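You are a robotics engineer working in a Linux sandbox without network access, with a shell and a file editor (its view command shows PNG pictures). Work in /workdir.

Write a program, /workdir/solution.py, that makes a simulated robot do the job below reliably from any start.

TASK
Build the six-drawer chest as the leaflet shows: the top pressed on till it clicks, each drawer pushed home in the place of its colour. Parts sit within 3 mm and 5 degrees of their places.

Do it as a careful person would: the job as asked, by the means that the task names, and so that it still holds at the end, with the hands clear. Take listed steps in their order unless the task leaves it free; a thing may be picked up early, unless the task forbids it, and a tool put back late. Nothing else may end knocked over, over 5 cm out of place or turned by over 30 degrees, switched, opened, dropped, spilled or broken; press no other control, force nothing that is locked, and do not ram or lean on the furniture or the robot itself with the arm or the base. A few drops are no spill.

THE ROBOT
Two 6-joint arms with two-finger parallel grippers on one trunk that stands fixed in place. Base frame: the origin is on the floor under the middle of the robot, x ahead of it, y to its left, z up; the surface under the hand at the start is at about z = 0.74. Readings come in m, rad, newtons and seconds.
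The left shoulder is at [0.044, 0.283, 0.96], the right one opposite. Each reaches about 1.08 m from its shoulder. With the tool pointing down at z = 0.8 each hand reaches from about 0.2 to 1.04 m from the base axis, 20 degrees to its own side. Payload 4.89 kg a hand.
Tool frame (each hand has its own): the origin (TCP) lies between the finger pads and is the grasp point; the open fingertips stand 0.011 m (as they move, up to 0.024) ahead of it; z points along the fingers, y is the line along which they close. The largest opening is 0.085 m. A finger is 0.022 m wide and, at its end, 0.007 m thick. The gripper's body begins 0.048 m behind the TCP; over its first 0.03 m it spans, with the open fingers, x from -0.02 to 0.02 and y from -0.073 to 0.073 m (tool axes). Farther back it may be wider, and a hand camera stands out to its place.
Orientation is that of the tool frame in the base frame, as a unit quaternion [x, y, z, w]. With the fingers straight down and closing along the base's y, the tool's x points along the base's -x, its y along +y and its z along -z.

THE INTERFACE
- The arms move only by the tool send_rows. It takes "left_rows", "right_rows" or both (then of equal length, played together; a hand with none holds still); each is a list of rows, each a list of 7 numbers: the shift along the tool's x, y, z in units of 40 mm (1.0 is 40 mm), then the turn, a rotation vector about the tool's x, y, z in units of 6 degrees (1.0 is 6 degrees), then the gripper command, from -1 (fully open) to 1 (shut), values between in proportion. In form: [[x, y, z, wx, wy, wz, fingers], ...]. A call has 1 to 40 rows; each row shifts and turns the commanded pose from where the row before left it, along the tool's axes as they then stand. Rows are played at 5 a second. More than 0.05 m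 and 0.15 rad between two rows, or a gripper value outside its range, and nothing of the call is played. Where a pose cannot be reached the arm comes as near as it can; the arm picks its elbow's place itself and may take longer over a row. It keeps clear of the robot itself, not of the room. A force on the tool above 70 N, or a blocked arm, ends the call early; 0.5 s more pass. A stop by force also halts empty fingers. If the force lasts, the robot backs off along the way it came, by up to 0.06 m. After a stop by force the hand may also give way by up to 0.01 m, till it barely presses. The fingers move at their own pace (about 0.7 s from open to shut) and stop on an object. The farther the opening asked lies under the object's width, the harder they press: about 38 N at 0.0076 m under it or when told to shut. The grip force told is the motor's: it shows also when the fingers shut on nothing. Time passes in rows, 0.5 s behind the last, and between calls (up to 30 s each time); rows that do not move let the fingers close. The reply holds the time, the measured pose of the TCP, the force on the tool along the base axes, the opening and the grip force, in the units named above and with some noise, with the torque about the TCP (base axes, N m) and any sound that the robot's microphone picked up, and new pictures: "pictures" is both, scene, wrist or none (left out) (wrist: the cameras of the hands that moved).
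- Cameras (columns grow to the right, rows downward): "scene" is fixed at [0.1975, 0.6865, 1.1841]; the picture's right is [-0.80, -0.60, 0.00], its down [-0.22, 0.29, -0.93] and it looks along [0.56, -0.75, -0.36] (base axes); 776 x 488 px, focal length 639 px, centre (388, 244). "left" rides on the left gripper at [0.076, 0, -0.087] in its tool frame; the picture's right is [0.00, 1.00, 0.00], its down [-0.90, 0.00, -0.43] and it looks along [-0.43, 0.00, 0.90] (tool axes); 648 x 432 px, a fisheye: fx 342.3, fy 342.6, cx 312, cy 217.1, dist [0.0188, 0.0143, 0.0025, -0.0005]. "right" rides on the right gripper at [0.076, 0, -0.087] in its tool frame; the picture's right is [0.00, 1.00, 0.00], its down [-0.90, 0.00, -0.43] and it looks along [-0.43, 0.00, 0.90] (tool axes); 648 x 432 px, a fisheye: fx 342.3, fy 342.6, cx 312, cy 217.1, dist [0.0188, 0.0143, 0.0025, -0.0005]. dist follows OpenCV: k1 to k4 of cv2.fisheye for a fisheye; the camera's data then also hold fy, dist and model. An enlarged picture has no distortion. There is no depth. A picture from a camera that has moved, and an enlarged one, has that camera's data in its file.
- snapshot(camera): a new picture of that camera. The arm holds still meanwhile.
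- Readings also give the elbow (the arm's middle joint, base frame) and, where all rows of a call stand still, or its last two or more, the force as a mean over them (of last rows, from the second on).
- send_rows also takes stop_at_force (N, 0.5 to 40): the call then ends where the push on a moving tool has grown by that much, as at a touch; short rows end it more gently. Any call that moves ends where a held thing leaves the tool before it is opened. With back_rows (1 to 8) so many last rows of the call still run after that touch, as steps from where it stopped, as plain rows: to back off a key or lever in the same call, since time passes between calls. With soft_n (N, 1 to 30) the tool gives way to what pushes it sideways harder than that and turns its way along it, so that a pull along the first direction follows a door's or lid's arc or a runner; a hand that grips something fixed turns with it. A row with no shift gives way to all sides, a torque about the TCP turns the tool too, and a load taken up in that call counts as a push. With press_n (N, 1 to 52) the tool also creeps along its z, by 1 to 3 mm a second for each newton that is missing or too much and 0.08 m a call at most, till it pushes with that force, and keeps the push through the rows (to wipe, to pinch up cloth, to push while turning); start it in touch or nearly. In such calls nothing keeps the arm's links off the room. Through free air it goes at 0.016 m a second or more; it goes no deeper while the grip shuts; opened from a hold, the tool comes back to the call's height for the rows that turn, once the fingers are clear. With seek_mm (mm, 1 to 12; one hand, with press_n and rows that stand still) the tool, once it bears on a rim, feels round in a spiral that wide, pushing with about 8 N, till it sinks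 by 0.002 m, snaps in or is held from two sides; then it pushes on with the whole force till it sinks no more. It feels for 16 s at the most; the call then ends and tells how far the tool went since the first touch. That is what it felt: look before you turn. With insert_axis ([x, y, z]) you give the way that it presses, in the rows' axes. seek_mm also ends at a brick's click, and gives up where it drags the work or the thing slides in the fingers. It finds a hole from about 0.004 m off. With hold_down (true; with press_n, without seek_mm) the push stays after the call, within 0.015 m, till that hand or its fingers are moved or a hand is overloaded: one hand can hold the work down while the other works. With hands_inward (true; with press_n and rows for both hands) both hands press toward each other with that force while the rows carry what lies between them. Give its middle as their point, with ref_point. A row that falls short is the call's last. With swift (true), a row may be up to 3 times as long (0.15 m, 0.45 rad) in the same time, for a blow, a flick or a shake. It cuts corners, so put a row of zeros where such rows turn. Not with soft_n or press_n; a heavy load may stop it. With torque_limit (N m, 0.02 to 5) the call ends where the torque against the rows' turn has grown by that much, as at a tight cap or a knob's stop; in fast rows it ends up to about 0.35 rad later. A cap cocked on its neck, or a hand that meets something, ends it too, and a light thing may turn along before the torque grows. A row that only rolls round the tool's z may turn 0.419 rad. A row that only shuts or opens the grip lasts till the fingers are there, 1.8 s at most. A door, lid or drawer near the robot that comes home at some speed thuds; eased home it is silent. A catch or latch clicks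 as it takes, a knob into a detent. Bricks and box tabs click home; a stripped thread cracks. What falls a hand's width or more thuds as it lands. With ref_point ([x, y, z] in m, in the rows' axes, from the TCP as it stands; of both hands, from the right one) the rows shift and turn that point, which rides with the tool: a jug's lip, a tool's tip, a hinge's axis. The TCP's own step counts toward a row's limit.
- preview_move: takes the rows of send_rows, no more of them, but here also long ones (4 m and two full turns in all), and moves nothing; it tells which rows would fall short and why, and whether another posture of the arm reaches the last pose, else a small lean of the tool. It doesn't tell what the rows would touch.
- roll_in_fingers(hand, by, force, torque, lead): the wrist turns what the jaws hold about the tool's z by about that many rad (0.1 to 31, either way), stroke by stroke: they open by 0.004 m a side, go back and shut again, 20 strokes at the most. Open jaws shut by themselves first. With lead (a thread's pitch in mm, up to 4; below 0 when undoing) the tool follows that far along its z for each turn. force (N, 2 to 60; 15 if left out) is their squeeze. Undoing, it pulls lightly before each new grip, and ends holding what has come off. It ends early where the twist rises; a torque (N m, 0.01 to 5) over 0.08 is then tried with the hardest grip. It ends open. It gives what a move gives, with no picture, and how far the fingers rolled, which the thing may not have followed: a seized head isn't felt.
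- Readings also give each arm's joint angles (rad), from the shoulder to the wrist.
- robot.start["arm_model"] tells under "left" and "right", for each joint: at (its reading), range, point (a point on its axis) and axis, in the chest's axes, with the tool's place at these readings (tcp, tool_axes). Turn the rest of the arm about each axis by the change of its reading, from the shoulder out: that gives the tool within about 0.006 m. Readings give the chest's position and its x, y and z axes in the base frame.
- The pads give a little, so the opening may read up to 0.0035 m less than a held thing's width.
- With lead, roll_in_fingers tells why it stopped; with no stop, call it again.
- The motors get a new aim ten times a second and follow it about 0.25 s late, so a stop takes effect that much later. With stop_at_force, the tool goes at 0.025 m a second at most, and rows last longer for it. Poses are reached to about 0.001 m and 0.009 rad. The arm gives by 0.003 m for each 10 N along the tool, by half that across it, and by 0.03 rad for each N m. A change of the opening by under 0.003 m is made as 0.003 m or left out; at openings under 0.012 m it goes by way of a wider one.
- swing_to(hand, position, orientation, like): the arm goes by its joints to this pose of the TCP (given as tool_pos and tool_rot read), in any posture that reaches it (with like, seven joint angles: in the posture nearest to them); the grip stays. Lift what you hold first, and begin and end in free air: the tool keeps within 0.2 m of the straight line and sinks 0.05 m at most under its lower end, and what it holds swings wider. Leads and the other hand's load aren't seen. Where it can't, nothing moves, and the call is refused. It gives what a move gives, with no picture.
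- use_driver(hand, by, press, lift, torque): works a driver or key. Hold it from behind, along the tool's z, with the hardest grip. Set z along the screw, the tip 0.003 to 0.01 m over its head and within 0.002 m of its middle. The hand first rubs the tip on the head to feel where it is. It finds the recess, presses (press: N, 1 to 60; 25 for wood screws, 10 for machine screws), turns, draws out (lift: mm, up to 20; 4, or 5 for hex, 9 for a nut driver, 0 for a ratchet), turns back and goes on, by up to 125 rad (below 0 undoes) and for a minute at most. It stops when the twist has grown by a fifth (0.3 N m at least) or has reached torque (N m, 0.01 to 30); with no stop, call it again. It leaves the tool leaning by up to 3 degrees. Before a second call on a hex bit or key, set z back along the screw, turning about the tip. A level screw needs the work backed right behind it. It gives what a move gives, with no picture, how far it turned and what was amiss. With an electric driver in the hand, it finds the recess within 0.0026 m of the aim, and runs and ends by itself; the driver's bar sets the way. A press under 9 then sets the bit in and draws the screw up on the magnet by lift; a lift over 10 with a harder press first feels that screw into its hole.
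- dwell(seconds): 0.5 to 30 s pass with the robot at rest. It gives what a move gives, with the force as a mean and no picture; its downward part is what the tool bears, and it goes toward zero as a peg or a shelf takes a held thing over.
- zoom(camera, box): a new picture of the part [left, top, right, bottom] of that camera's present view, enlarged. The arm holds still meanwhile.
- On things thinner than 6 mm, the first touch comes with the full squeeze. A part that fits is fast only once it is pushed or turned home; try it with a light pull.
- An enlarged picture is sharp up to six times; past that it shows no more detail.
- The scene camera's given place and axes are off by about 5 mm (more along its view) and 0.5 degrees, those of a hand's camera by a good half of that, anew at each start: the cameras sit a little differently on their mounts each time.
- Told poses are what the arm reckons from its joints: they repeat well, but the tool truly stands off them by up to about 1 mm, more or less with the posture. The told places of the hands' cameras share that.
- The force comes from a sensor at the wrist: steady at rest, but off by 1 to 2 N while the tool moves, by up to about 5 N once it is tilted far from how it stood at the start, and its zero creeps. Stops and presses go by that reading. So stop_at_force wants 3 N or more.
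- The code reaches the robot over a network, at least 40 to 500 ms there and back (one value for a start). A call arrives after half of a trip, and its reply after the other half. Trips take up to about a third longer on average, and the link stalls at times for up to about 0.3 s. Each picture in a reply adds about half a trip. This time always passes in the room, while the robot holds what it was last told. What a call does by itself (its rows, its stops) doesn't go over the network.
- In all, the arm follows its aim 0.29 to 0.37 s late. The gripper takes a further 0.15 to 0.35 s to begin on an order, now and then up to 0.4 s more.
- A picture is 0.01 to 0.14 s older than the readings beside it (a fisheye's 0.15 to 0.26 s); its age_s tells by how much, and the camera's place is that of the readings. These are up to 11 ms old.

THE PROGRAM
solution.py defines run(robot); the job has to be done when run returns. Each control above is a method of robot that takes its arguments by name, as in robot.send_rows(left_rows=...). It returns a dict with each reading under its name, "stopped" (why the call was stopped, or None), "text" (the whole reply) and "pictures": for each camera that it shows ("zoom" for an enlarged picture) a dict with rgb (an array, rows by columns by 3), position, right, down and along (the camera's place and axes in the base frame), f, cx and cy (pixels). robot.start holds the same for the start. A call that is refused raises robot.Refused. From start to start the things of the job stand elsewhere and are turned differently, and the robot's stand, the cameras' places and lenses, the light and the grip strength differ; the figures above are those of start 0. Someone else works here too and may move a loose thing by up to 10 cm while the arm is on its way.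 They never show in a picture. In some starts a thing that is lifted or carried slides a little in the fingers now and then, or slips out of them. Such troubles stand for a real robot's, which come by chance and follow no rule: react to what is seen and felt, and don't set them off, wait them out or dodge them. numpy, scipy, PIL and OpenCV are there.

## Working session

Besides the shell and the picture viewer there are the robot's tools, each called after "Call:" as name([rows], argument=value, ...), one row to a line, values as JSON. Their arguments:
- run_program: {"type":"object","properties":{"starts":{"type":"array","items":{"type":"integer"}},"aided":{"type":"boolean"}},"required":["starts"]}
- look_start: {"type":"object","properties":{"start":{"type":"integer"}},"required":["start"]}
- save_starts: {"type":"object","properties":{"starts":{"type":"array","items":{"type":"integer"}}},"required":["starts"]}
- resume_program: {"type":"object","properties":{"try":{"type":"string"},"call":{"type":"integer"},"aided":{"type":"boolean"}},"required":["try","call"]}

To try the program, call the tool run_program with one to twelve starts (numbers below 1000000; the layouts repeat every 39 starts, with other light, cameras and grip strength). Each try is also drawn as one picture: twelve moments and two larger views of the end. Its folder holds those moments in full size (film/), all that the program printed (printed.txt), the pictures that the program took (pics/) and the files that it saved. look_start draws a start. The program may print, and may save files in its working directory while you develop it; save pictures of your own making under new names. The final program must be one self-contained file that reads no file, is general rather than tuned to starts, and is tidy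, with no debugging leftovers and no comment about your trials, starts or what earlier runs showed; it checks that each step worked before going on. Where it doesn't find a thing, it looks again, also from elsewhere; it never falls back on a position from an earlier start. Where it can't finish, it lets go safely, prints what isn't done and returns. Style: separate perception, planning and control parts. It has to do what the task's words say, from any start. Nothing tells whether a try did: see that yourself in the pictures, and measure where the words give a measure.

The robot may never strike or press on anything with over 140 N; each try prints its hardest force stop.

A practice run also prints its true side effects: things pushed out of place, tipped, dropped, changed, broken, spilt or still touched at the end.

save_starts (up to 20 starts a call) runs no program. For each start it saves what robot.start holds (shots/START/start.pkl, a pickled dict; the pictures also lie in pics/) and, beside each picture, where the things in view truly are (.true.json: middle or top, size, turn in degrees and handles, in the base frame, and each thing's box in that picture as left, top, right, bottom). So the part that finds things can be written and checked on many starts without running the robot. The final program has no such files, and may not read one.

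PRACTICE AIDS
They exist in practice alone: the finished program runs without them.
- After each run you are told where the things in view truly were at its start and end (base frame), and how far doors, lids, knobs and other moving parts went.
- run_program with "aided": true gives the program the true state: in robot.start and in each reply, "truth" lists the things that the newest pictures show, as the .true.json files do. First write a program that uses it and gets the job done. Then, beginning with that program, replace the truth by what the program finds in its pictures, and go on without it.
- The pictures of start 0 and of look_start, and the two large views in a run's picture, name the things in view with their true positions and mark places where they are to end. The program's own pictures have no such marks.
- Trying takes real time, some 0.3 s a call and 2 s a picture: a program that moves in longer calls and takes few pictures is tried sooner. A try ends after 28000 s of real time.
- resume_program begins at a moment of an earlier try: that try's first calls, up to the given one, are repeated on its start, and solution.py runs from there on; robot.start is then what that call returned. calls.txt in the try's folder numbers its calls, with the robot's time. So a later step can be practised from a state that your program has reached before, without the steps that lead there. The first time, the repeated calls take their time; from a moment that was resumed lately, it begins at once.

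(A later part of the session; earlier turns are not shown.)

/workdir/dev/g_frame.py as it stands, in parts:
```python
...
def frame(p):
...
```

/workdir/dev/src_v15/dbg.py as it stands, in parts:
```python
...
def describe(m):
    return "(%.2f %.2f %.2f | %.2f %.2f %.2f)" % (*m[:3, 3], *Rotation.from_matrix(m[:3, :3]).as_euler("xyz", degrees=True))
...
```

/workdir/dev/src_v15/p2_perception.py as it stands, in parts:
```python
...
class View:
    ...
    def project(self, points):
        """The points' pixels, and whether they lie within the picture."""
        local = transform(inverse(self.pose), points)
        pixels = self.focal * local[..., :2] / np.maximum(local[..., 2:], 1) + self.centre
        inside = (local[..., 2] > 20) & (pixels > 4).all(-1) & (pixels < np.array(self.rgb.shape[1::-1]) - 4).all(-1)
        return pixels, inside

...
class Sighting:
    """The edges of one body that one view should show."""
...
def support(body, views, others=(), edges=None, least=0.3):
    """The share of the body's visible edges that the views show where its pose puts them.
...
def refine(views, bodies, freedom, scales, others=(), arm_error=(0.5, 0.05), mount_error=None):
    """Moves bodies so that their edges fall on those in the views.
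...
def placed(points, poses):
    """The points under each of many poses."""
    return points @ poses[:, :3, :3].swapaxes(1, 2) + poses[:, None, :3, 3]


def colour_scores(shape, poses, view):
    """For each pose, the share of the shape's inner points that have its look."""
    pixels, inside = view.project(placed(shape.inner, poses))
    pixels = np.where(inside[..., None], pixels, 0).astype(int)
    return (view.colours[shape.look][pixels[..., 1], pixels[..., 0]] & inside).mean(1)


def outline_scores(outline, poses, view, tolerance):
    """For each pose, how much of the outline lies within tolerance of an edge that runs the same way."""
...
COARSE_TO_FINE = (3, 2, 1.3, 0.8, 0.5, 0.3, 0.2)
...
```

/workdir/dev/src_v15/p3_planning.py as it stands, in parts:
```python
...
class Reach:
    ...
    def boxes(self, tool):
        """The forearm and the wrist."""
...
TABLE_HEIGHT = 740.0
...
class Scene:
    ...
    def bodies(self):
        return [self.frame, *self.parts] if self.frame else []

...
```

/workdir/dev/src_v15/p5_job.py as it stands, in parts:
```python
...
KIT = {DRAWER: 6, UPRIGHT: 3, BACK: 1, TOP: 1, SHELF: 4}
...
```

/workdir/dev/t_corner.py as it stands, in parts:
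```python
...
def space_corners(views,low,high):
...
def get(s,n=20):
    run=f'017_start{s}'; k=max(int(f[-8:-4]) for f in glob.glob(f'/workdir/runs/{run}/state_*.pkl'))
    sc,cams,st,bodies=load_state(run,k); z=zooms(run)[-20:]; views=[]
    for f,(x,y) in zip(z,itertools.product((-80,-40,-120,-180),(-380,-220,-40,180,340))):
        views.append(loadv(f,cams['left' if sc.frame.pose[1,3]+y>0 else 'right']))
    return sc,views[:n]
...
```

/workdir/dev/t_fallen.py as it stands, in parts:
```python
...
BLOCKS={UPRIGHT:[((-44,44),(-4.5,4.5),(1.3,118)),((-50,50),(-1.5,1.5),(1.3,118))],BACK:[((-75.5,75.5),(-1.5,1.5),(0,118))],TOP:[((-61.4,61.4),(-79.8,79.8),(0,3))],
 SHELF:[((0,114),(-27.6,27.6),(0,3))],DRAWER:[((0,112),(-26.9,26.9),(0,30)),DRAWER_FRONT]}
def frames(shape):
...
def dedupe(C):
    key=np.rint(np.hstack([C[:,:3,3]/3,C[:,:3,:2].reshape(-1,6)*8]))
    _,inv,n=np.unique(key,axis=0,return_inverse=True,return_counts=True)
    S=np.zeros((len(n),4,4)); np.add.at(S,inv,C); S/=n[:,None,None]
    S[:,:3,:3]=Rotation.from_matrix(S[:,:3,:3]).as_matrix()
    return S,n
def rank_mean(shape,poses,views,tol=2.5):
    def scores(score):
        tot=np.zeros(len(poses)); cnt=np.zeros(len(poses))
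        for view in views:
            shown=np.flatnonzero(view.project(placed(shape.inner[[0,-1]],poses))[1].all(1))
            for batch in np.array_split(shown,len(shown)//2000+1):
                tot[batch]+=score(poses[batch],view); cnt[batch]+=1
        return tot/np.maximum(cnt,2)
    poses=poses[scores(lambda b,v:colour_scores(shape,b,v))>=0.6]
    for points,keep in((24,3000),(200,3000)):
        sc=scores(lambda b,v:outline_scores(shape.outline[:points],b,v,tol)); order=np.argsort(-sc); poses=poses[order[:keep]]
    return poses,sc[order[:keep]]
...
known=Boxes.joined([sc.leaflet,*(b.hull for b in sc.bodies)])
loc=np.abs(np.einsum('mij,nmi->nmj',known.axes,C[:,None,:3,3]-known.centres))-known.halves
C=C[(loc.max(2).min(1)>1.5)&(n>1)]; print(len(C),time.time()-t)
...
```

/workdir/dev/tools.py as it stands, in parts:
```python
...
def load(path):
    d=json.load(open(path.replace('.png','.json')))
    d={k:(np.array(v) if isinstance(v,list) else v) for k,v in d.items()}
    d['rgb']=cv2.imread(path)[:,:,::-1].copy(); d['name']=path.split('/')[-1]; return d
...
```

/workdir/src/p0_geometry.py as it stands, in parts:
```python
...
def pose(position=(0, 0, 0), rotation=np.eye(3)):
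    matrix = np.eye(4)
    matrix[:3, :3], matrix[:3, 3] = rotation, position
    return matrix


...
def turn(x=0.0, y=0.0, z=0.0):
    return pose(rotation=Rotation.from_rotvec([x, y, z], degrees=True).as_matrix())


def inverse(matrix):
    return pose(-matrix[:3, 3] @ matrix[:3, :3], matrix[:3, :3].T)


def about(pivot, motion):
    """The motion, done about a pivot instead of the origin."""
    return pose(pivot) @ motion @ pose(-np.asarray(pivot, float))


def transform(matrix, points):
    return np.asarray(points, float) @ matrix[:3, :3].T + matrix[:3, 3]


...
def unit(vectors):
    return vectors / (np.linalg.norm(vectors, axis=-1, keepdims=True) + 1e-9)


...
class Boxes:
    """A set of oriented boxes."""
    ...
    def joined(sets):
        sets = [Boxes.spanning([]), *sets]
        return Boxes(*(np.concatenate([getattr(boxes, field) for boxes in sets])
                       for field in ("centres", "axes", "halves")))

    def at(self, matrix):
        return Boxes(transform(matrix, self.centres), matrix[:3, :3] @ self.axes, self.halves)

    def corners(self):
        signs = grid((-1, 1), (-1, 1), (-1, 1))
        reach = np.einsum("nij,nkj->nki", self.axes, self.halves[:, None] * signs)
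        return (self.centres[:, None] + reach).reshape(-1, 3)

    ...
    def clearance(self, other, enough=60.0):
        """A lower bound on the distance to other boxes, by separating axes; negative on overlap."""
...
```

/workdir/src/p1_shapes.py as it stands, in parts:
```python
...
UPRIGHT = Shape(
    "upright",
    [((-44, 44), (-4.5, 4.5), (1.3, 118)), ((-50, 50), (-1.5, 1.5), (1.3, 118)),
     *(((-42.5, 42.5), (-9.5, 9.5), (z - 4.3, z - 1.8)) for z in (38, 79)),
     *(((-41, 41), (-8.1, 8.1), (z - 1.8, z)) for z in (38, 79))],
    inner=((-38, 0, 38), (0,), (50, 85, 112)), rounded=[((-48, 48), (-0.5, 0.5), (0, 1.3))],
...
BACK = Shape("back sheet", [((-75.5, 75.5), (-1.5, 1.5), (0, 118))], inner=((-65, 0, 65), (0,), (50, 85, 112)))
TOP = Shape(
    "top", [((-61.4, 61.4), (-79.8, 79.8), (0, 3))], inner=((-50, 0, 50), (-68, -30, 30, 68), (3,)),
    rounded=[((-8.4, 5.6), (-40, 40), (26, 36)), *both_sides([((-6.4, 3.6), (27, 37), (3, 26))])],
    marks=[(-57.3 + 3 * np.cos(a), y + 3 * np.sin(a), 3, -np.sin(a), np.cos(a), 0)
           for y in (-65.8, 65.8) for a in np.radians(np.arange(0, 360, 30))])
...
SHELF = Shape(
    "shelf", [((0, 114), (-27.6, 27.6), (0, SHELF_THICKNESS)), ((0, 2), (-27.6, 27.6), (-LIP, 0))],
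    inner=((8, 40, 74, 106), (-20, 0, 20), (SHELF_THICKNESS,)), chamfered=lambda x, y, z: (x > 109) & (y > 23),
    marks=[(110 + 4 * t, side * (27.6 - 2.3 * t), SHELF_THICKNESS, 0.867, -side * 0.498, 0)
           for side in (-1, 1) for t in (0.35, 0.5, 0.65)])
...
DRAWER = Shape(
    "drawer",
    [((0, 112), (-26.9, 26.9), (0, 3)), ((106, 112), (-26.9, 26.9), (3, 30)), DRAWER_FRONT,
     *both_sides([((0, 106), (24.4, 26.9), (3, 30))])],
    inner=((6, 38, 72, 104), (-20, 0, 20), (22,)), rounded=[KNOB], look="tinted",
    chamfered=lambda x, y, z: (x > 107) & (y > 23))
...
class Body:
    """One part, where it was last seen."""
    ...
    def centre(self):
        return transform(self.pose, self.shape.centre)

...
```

View /tmp/m.png

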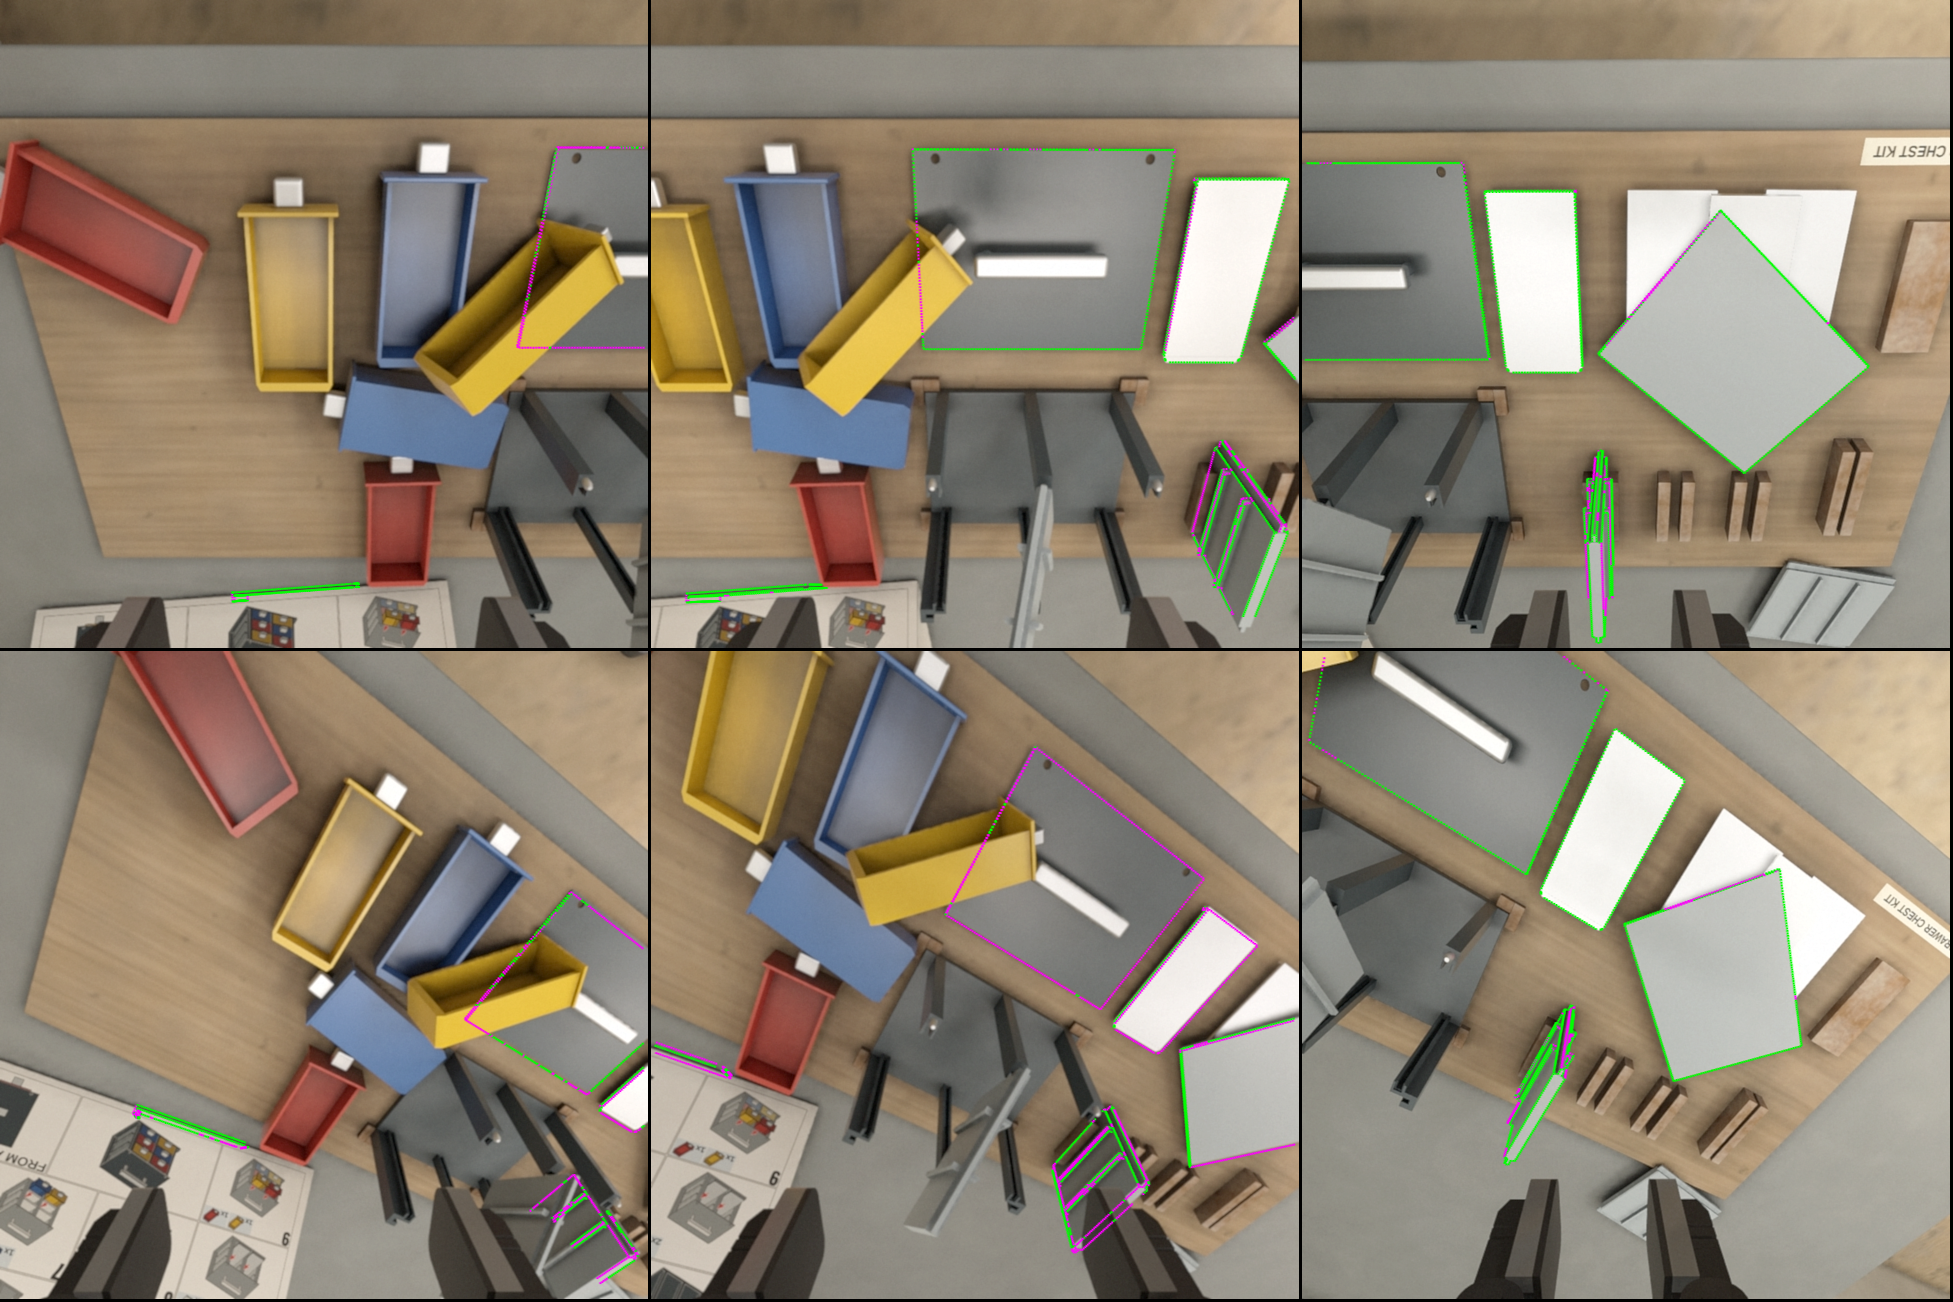

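```bash
cd /workdir; cat > dev/t_fallen2.py <<'E'
src=open('/workdir/dev/t_fallen.py').read(); exec(src[:src.index('def rank_mean')])
def normal_of(shape): return np.eye(3)[np.ptp(shape.inner,axis=0).argmin()]
def shows(view,shape,poses):
    pts=placed(shape.inner,poses)
    facing=np.abs((unit(pts.mean(1)-view.pose[:3,3])*(poses[:,:3,:3]@normal_of(shape))).sum(1))
    return (view.project(pts)[1].mean(1)>0.6)&(facing>0.2)
def showing(body,views): return [v for v in views if shows(v,body.shape,body.pose[None])[0]]
def rank_mean(shape,poses,views,tol=2.0):
    def scores(score):
        tot=np.zeros(len(poses)); cnt=np.zeros(len(poses))
        for view in views:
            shown=np.flatnonzero(view.project(placed(shape.centre[None],poses)[:,0])[1]); shown=shown[shows(view,shape,poses[shown])]
            for batch in np.array_split(shown,len(shown)//2000+1):
                tot[batch]+=score(poses[batch],view); cnt[batch]+=1
        return tot/np.maximum(cnt,2)
    poses=poses[scores(lambda b,v:colour_scores(shape,b,v))>=0.6]
    for points,keep in((24,4000),(200,4000)):
        sc=scores(lambda b,v:outline_scores(shape.outline[:points],b,v,tol)); order=np.argsort(-sc); poses=poses[order[:keep]]
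    return poses
def rate(body,views,others):
    e=body.shape.edges; axes=np.argsort(np.ptp(body.shape.inner,axis=0))[1:]
    r=[support(body,views,others,e[np.abs(e[:,3+a])>0.999],least=0.6) for a in axes]
    return np.sqrt(r[0]*r[1])
def fit_free(body,views,others,scales=COARSE_TO_FINE):
    views=showing(body,views)
    if len(views)<2: return 0
    refine(views,[body],{body:((6,)*6,body.shape.centre)},scales,others)
    return rate(body,views,others)
def flips(shape):
    c=np.mean(BLOCKS[shape][0],1); return [about(c,turn(*180*a)) for a in np.eye(3)]
def depth_in(points,boxes):
    return (np.abs(np.einsum('mij,nmi->nmj',boxes.axes,points[:,None]-boxes.centres))-boxes.halves).max(2).min(1)
def search(sc,views):
    f=sc.frame.pose[:3,3]; t=time.time()
    C,pc=space_corners(views,f+(-350,-650,-16),f+(330,650,260)); C,n=dedupe(C); C=C[n>1]; print(len(C),time.time()-t)
    new=[]
    for rnd in range(2):
      before=len(new)
      for shape in (DRAWER,UPRIGHT,BACK,TOP,SHELF):
        need=lambda: KIT[shape]-sum(p.shape is shape for p in sc.parts)
        if not need(): continue
        known=Boxes.joined([sc.leaflet,*(b.hull for b in sc.bodies)]); C=C[depth_in(C[:,:3,3],known)>2]
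        P=(C[:,None]@frames(shape)).reshape(-1,4,4)
        P=P[placed(shape.inner,P)[...,2].min(1)>TABLE_HEIGHT-3]
        P=rank_mean(shape,P,views); fails=0
        while need() and fails<5 and len(P):
            b=Body(shape,P[0]); r=fit_free(b,views,sc.bodies); rs=[r]; start=P[0]
            if r>0.4:
                alts=[b]+[Body(shape,b.pose@F) for F in flips(shape)]
                rs+=[fit_free(a,views,sc.bodies) for a in alts[1:]]; b=alts[np.argmax(rs)]; r=max(rs)
            pen=b.shape.solid.at(b.pose).clearance(Boxes.joined([sc.leaflet,*(x.shape.solid.at(x.pose) for x in sc.bodies)]))
            ok=r>=0.6 and pen>-2.5
            print('  ','ACCEPT' if ok else '      ',shape.name,np.round(rs,2),describe(inverse(sc.frame.pose)@b.pose),len(showing(b,views)),round(pen,1))
            cs=placed(shape.centre[None],P)[:,0]; ns=P[:,:3,:3]@normal_of(shape)
            same=(np.linalg.norm(cs-cs[0],axis=1)<(20 if ok else 8))&(np.abs(ns@ns[0])>(0 if ok else 0.98))
            P=P[~same]
            if ok: sc.parts.append(b); new.append(b); b.r=r
            else: fails+=1
      if len(new)==before: break
    print('missing',{sh.name:c-sum(p.shape is sh for p in sc.parts) for sh,c in KIT.items()},'t',time.time()-t)
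    return new
def draw(v,bodies):
    im=((v.rgb[:,:,::-1]/255.)**0.8*255).astype(np.uint8).copy(); v.arm_error=np.eye(4)
    for b in bodies[1:]:
        e=Sighting(v,b,bodies).edges
        for q in v.project(transform(b.pose,e[:,:3]))[0]: cv2.circle(im,tuple(((q-.5)*16).astype(int)),12,{UPRIGHT:(0,255,0),BACK:(255,255,0),TOP:(0,255,255),SHELF:(255,0,255),DRAWER:(0,255,0)}[b.shape],-1,cv2.LINE_AA,4)
    return im
for s in map(int,sys.argv[2:]):
    sc,views=get(s,int(sys.argv[1])); sc.parts=[]; print('START',s)
    new=search(sc,views)
    cv2.imwrite(f'/tmp/f{s}.png',np.hstack([draw(v,sc.bodies) for v in views[1:4]]))
E
python3 dev/t_fallen2.py 15 6 0 > /tmp/a.txt & python3 dev/t_fallen2.py 15 5 7 > /tmp/b.txt; wait; cat /tmp/a.txt; grep -h "missing\|ACCEPT" /tmp/b.txt; python3 -c "
import cv2,numpy as np
cv2.imwrite('/tmp/m.png',cv2.resize(np.vstack([cv2.imread(f'/tmp/f{s}.png') for s in (6,0,5,7)]),None,fx=.75,fy=.75,interpolation=cv2.INTER_AREA))"
```

```text
START 6
9947 3.5668184757232666
   ACCEPT drawer [0.68 0.71 0.66 0.45] (-174.23 -72.80 41.08 | -102.38 -14.54 -47.45) 6 44.8
   ACCEPT drawer [0.95 0.87 0.77 0.69] (-184.30 -241.79 0.72 | 0.07 -0.08 -0.02) 9 53.6
   ACCEPT drawer [0.8  0.64 0.69 0.61] (5.35 -158.31 -0.82 | 0.22 -0.33 1.92) 7 40.2
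   ACCEPT drawer [0.93 0.89 0.81 0.57] (-194.17 -406.85 0.63 | -0.05 0.07 62.06) 7 26.5
   ACCEPT drawer [0.92 0.87 0.6  0.62] (-201.63 -155.80 0.71 | -0.02 -0.27 -0.48) 8 1.4
          drawer [0.57 0.97 0.6  0.65] (-193.76 -407.39 -0.05 | -1.05 0.22 61.98) 7 -9.5
          drawer [0.84 0.96 0.65 0.84] (-184.26 -241.80 0.94 | 0.12 -0.17 0.02) 9 -9.8
          drawer [0.65 0.8  0.65 0.45] (4.95 -158.22 -0.19 | 0.14 -0.23 1.76) 7 -9.4
          drawer [0.67 0.53 0.37 0.45] (-183.75 -246.37 -21.81 | -11.38 -0.65 0.18) 10 -5.8
          drawer [0.53 0.53 0.58 0.54] (-145.29 -311.12 22.63 | -165.09 -0.69 -118.16) 7 -5.7
   ACCEPT upright [0.57 0.61 0.61 0.57] (34.55 160.83 -0.58 | 0.10 -0.04 0.03) 7 60.0
          upright [0.63 0.67 0.66 0.61] (34.91 160.46 118.28 | -179.93 -0.12 179.93) 8 -13.8
          upright [0.59 0.53 0.52 0.59] (145.82 314.37 5.83 | -97.65 -0.14 -17.01) 6 60.0
          upright [0.59 0.51 0.51 0.59] (145.82 314.36 5.82 | -97.63 -0.14 -17.00) 6 60.0
          upright [0.59 0.51 0.51 0.59] (145.97 314.42 5.64 | 97.64 0.16 163.00) 6 60.0
          upright [0.59 0.52 0.51 0.59] (145.59 314.32 6.11 | 97.66 0.12 162.99) 6 60.0
   ACCEPT back sheet [0.86 0.86 0.86 0.86] (-141.64 296.19 21.36 | -92.00 -1.37 -130.72) 7 60.0
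   ACCEPT top [0.95 0.93 0.94 0.95] (-153.89 0.76 3.65 | 179.86 0.57 179.85) 9 1.3
   ACCEPT shelf [0.72 0.94 0.95 0.78] (-200.42 122.27 11.70 | 0.22 -0.30 0.02) 8 12.1
          shelf [0.6  0.67 0.44 0.76] (-187.71 34.72 -0.62 | 3.16 -0.13 -90.25) 6 -3.7
          shelf [0.85 0.25 0.19 0.14] (-204.39 -155.45 0.63 | -177.69 -1.51 -0.48) 8 -3.5
          shelf [0.48 0.54 0.52 0.46] (153.08 432.67 -0.10 | 7.74 -4.62 -105.01) 6 60.0
          shelf [0.48 0.68 0.43 0.74] (-187.72 34.73 -0.46 | 3.13 -0.05 -90.24) 6 -3.7
          shelf [0.49 0.54 0.53 0.46] (152.94 432.70 -0.01 | 7.45 -4.61 -105.00) 6 60.0
          drawer [0.74 0.65 0.73 0.5 ] (-151.14 -53.62 31.43 | 76.35 -14.44 -47.44) 6 -5.6
          drawer [0.96 0.91 0.84 0.63] (-184.17 -241.91 0.50 | 0.26 -0.40 0.12) 9 -9.8
          drawer [0.76 0.69 0.56 0.64] (5.04 -158.34 -1.00 | -0.29 -0.62 1.92) 7 -9.9
          drawer [0.9  0.47 0.8  0.6 ] (-194.13 -406.83 0.63 | -0.07 -0.14 62.04) 7 -10.0
          drawer [0.85 0.94 0.66 0.81] (-184.38 -241.76 1.20 | 0.05 -0.16 -0.05) 9 -9.6
          upright [0.59 0.53 0.52 0.59] (145.82 314.37 5.83 | -97.65 -0.14 -17.01) 6 60.0
          upright [0.58 0.61 0.62 0.61] (34.76 160.81 -0.69 | 0.13 -0.04 0.06) 7 -14.0
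          upright [0.59 0.51 0.51 0.59] (145.97 314.42 5.64 | 97.64 0.16 163.00) 6 60.0
          upright [0.59 0.51 0.51 0.59] (145.82 314.36 5.82 | -97.63 -0.14 -17.00) 6 60.0
          upright [0.58 0.63 0.63 0.65] (34.65 160.47 117.86 | -179.98 0.01 -0.07) 7 -13.9
          shelf [0.65 0.96 0.93 0.78] (-86.68 122.26 11.91 | -0.93 0.36 -179.99) 8 -2.9
          shelf [0.77 0.92 0.83 0.75] (-86.65 122.28 11.83 | -0.04 -0.14 179.91) 8 -3.5
          shelf [0.74 0.87 0.89 0.83] (-200.41 122.39 10.89 | 2.34 -0.54 -0.03) 8 -3.7
          shelf [0.6  0.67 0.44 0.76] (-187.71 34.72 -0.62 | 3.16 -0.13 -90.25) 6 -3.7
          shelf [0.85 0.25 0.19 0.14] (-204.39 -155.45 0.63 | -177.69 -1.51 -0.48) 8 -3.5
missing {'drawer': 1, 'upright': 2, 'back sheet': 0, 'top': 0, 'shelf': 3} t 245.39294457435608
START 0
14678 3.276860237121582
   ACCEPT drawer [0.88 0.91 0.88 0.66] (-217.81 -427.96 29.65 | -179.92 -0.62 5.94) 5 60.0
   ACCEPT drawer [0.96 0.91 0.83 0.71] (-194.07 -205.81 37.33 | 0.71 3.33 11.73) 8 60.0
   ACCEPT drawer [0.95 0.88 0.73 0.73] (-14.01 -242.08 0.31 | 0.02 -0.21 0.05) 10 47.0
   ACCEPT drawer [0.86 0.78 0.7  0.66] (-14.06 -150.04 0.25 | 0.06 -0.21 -0.02) 9 32.5
          drawer [0.92 0.94 0.64 0.75] (-217.72 -427.94 0.65 | -0.20 -0.35 5.85) 4 -5.9
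          drawer [0.92 0.95 0.62 0.76] (-13.40 -242.27 -0.43 | -0.17 -0.26 0.18) 10 -9.3
   ACCEPT drawer [0.93 0.94 0.86 0.67] (-182.66 -242.10 29.41 | -179.52 0.28 -0.01) 9 2.8
          drawer [0.95 0.93 0.67 0.79] (-191.84 -205.82 65.84 | -179.35 3.03 11.85) 8 -5.5
          drawer [0.85 0.95 0.59 0.83] (-217.69 -427.84 0.75 | -0.13 -0.40 5.82) 4 -6.0
          drawer [0.4] (-217.85 -437.36 48.05 | -81.33 -1.23 6.05) 3 -8.2
          upright [0.6  0.44 0.44 0.53] (2.75 185.17 -0.03 | 16.79 0.17 -179.94) 4 60.0
   ACCEPT upright [0.63 0.63 0.63 0.63] (34.27 159.88 -0.78 | -0.05 0.04 179.98) 7 60.0
          upright [0.63 0.63 0.64 0.65] (34.07 159.69 -0.71 | 0.02 -0.07 179.99) 7 -13.9
          upright [0.4  0.43 0.43 0.37] (0.01 233.70 149.14 | -161.25 2.36 179.38) 3 22.3
          upright [0.51 0.49 0.49 0.57] (2.98 185.60 -1.11 | 16.90 0.02 -179.99) 4 16.9
          upright [0.46 0.37 0.37 0.43] (3.37 233.10 149.52 | -161.60 -0.33 179.94) 3 22.2
   ACCEPT back sheet [0.87 0.85 0.84 0.87] (-61.92 80.93 87.55 | -129.69 -7.57 90.76) 7 -0.6
          top [0.51 0.45 0.45 0.45] (-104.76 90.05 40.14 | -5.23 40.98 174.60) 7 -11.4
   ACCEPT top [0.95 0.95 0.94 0.95] (-156.26 0.70 3.57 | 179.73 0.38 178.99) 9 -1.9
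   ACCEPT shelf [0.71 0.98 1.   0.83] (-201.52 293.95 11.74 | 0.11 -0.49 -0.03) 6 60.0
          shelf [0.57 0.48 0.49 0.44] (-42.62 213.58 86.87 | -104.31 1.27 1.10) 4 35.5
   ACCEPT shelf [0.67 0.58 0.57 0.53] (175.83 -147.95 5.23 | -172.14 -51.92 3.47) 3 60.0
          shelf [0.54 0.46 0.88 0.36] (-189.15 35.40 -1.44 | 1.44 -0.66 -91.16) 6 -3.4
          shelf [0.6  0.49 0.53 0.57] (-14.82 183.67 3.54 | 1.36 -72.67 89.21) 4 16.5
          shelf [0.55 0.5  0.43 0.44] (-190.96 -78.19 -3.14 | 175.36 -23.19 90.87) 6 -10.4
          shelf [0.59 0.49 0.5  0.44] (-42.44 213.70 86.58 | -104.34 1.35 1.11) 4 35.7
          drawer [0.81 0.66 0.83 0.61] (-108.87 -417.54 28.69 | 179.76 0.14 -174.30) 5 -3.4
          drawer [0.93 0.95 0.69 0.69] (-192.00 -205.96 66.26 | -179.05 3.07 11.80) 8 -5.7
          drawer [0.93 0.92 0.55 0.66] (-13.75 -242.05 -0.58 | 0.24 -0.55 -0.03) 10 -9.1
          drawer [0.89 0.68 0.8  0.62] (-217.70 -428.88 -1.71 | -0.50 -0.36 5.88) 4 -5.8
          drawer [0.94 0.93 0.67 0.69] (-191.85 -205.89 65.98 | -179.26 3.00 11.84) 8 -5.6
   ACCEPT upright [0.69 0.59 0.59 0.59] (2.58 185.03 -0.01 | 16.84 0.08 -179.98) 4 16.3
          upright [0.63 0.65 0.65 0.68] (34.08 159.81 118.33 | 179.67 0.21 0.02) 7 -13.8
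          upright [0.36] (6.15 198.27 41.58 | 17.70 3.91 -179.80) 4 -13.6
   ACCEPT upright [0.73 0.74 0.74 0.73] (33.60 227.69 118.97 | 176.73 -0.34 -0.05) 4 -0.8
          shelf [0.74 0.9  0.91 0.82] (-201.51 294.02 11.38 | -1.92 -0.78 -0.08) 6 -4.2
          shelf [0.73 0.92 0.92 0.83] (-201.56 293.96 11.63 | -2.18 -0.69 -0.07) 6 -4.2
          shelf [0.57 0.44 0.39 0.36] (-43.00 215.95 84.67 | -99.58 -1.15 0.76) 4 -4.9
          shelf [0.54 0.46 0.88 0.36] (-189.15 35.40 -1.44 | 1.44 -0.66 -91.16) 6 -3.4
          shelf [0.86 0.99 0.97 0.77] (-201.46 293.94 11.08 | 0.16 -0.73 -0.01) 6 -2.8
missing {'drawer': 1, 'upright': 0, 'back sheet': 0, 'top': 0, 'shelf': 2} t 198.77755403518677
   ACCEPT drawer [0.87 0.89 0.78 0.65] (-126.59 -254.24 31.42 | 179.37 0.41 175.19) 7 60.0
   ACCEPT drawer [0.89 0.89 0.83 0.61] (-233.37 -56.88 29.69 | -179.63 -25.33 0.74) 7 57.7
   ACCEPT drawer [0.86 0.86 0.79 0.68] (55.30 -157.27 -0.07 | 0.02 0.00 175.87) 8 33.4
   ACCEPT drawer [0.93 0.85 0.82 0.69] (-166.56 -428.85 0.89 | 0.16 0.03 66.56) 7 35.7
   ACCEPT drawer [0.77 0.83 0.77 0.56] (74.49 -433.53 30.11 | -173.55 0.69 81.49) 7 60.0
   ACCEPT drawer [0.47 0.96 0.82 0.42] (-185.02 96.52 46.67 | -163.57 5.18 12.03) 8 11.0
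   ACCEPT upright [0.6  0.63 0.63 0.6 ] (34.62 160.70 -1.23 | 0.08 -0.10 0.07) 7 60.0
   ACCEPT upright [0.68 0.57 0.56 0.68] (96.14 285.42 4.35 | 95.42 0.25 82.34) 8 60.0
   ACCEPT upright [0.62 0.49 0.49 0.62] (120.16 131.24 -4.09 | 88.91 0.14 75.84) 9 37.4
   ACCEPT back sheet [0.81 0.81 0.81 0.81] (16.82 364.66 115.92 | -177.66 0.07 179.94) 5 23.6
   ACCEPT top [0.61 0.6  0.6  0.61] (-138.95 345.25 9.02 | 177.64 3.55 -0.87) 6 18.9
   ACCEPT shelf [0.71 0.96 0.97 0.84] (-200.76 207.88 9.88 | 0.19 -0.41 0.02) 7 27.4
missing {'drawer': 0, 'upright': 0, 'back sheet': 0, 'top': 0, 'shelf': 3} t 158.87103271484375
   ACCEPT drawer [0.9  0.93 0.85 0.68] (-139.28 -258.43 30.37 | 179.61 0.11 178.89) 7 60.0
   ACCEPT drawer [0.94 0.91 0.86 0.71] (-163.26 -414.91 0.79 | -0.23 0.02 132.89) 5 30.8
   ACCEPT drawer [0.94 0.89 0.71 0.71] (-21.33 -242.96 0.12 | -0.04 -0.17 -0.08) 10 60.0
   ACCEPT drawer [0.93 0.9  0.83 0.7 ] (-183.85 -150.20 0.66 | 0.04 0.06 -0.02) 9 34.3
   ACCEPT drawer [0.83 0.6  0.65 0.62] (-15.20 -310.98 0.43 | -0.42 -0.21 -52.28) 8 18.1
   ACCEPT drawer [0.84 0.72 0.67 0.62] (-14.22 -150.09 0.12 | 0.11 -0.14 -0.07) 9 33.3
   ACCEPT upright [0.63 0.49 0.49 0.62] (13.60 157.31 108.56 | -156.03 0.14 179.84) 6 16.1
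   ACCEPT back sheet [0.93 0.93 0.93 0.93] (-157.32 268.40 21.63 | 93.33 0.67 144.48) 6 60.0
   ACCEPT shelf [0.94 0.8  0.72 0.96] (-87.25 122.00 12.36 | 0.60 0.06 -179.99) 8 16.2
   ACCEPT shelf [0.6  0.74 0.67 0.52] (-59.14 33.13 16.26 | 74.55 -89.93 -74.58) 8 0.6
   ACCEPT shelf [0.65 0.74 0.68 0.54] (-60.05 -33.50 13.67 | -12.13 -88.33 12.99) 9 0.2
   ACCEPT shelf [0.68 0.64 0.61 0.57] (177.79 -146.38 7.43 | -176.08 -51.31 1.88) 3 60.0
missing {'drawer': 0, 'upright': 2, 'back sheet': 0, 'top': 1, 'shelf': 0} t 224.5976755619049
```

View /tmp/m.png

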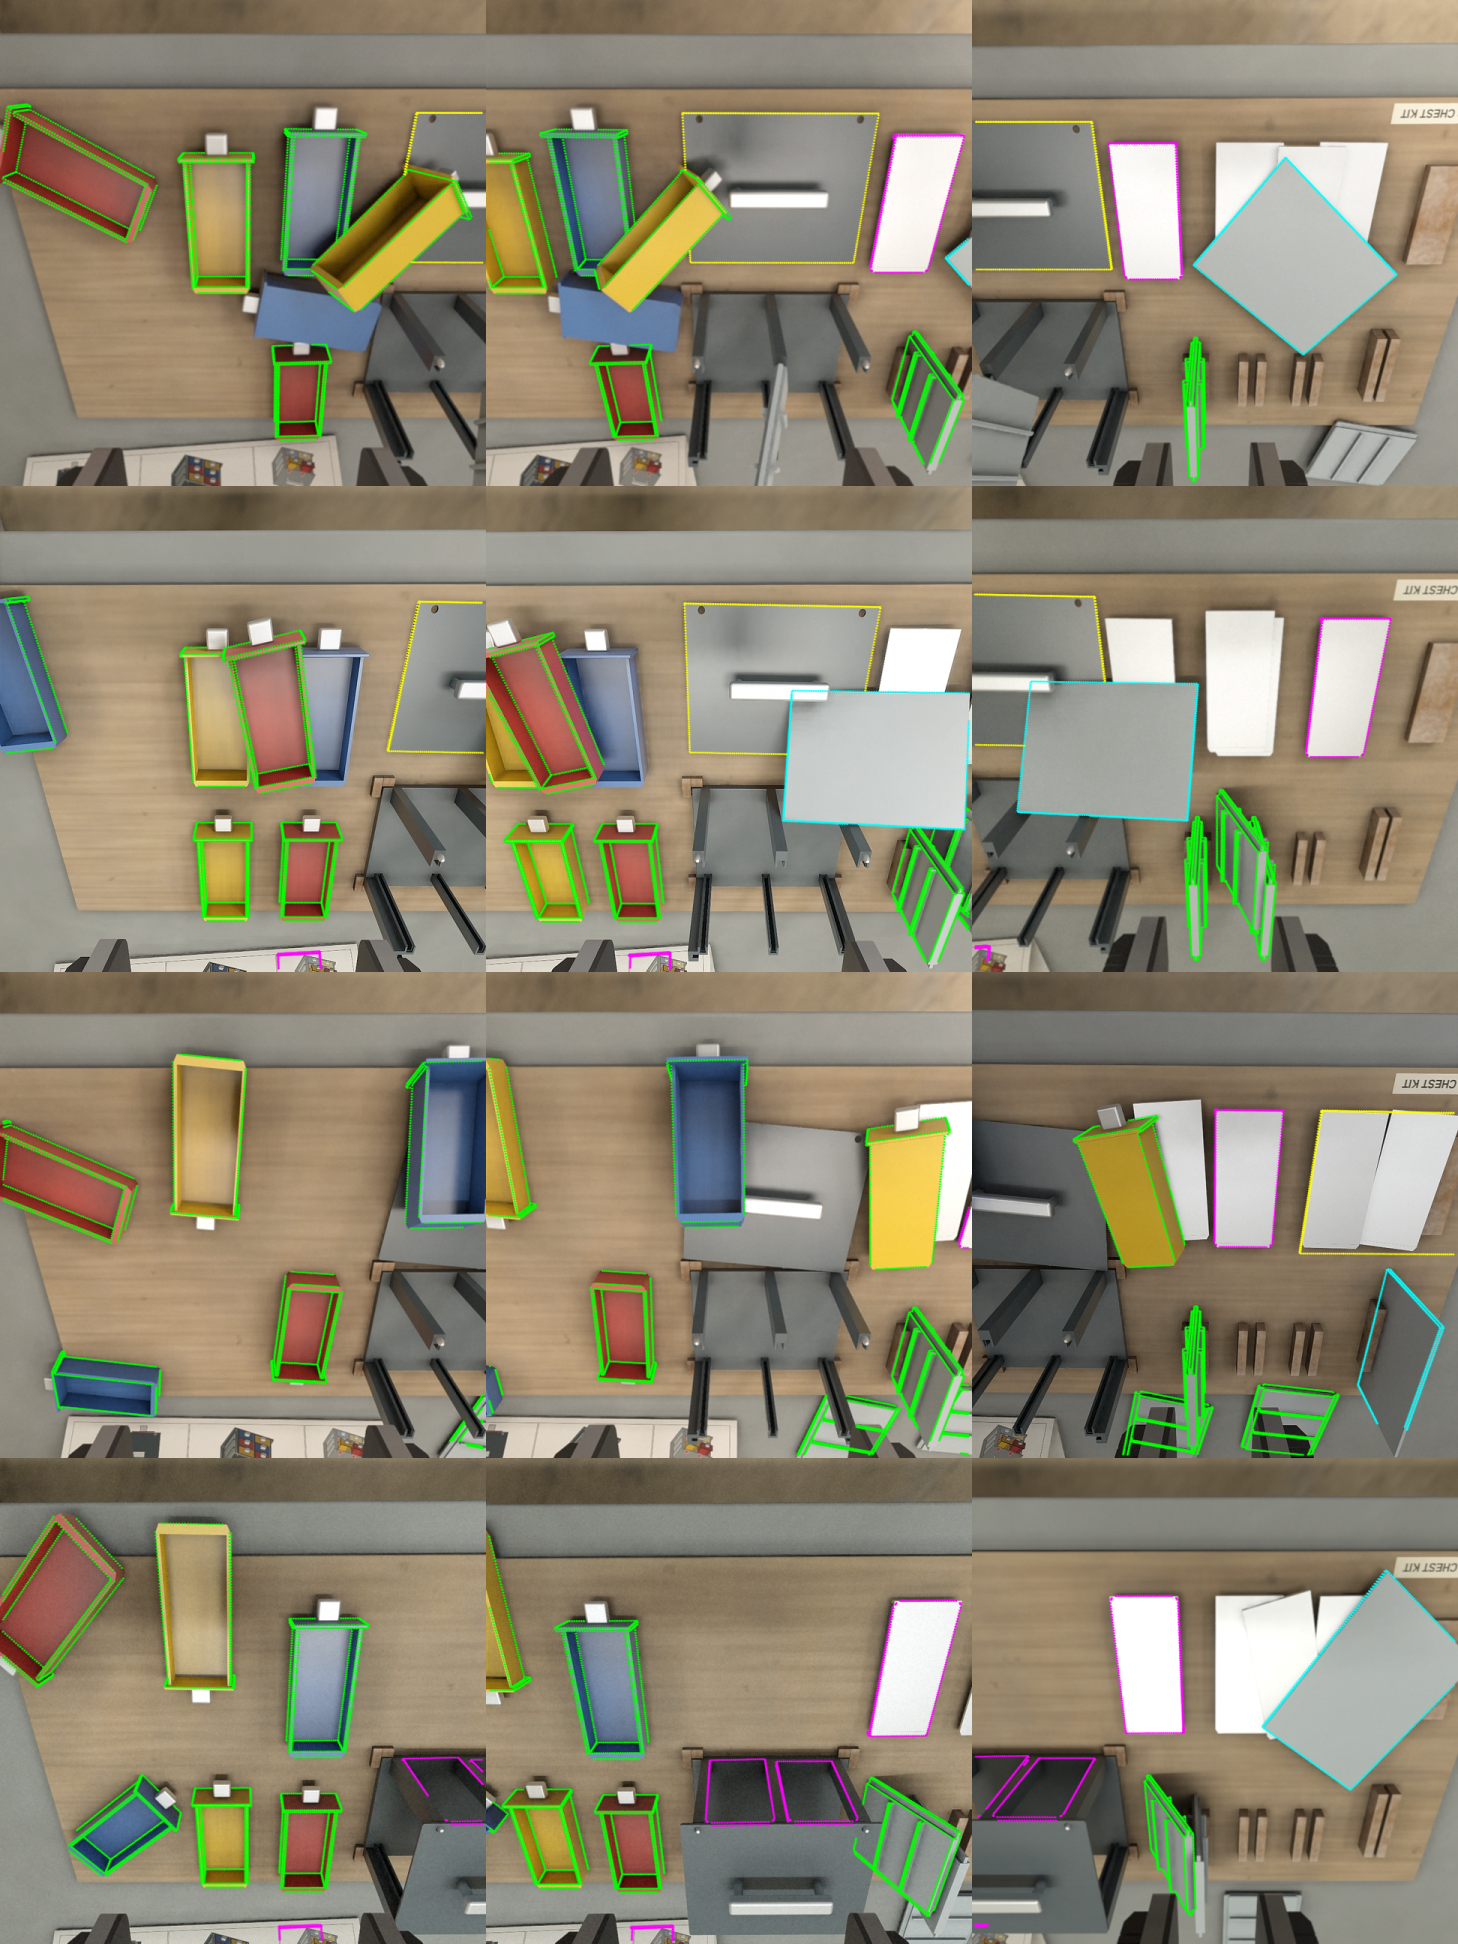

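```bash
cd /workdir; python3 - <<'E'
__name__='x'
exec(open('/workdir/dev/t_corner.py').read())
ims=[]
for s in (0,5,6,7,8,12,13,14,15,16):
    sc,views=get(s); f=sc.frame.pose[:3,3]
    c=sc.leaflet.corners()-f; print(s,f,c.min(0),c.max(0))
th=json.load(open('shots/0/pics/000_scene.true.json'))['things']
for t in th: print(t['name'],t['centre'],t.get('size'),t.get('yaw'))
E
```

```text
Traceback (most recent call last):
  File "<stdin>", line 6, in <module>
ValueError: zero-size array to reduction operation minimum which has no identity
```

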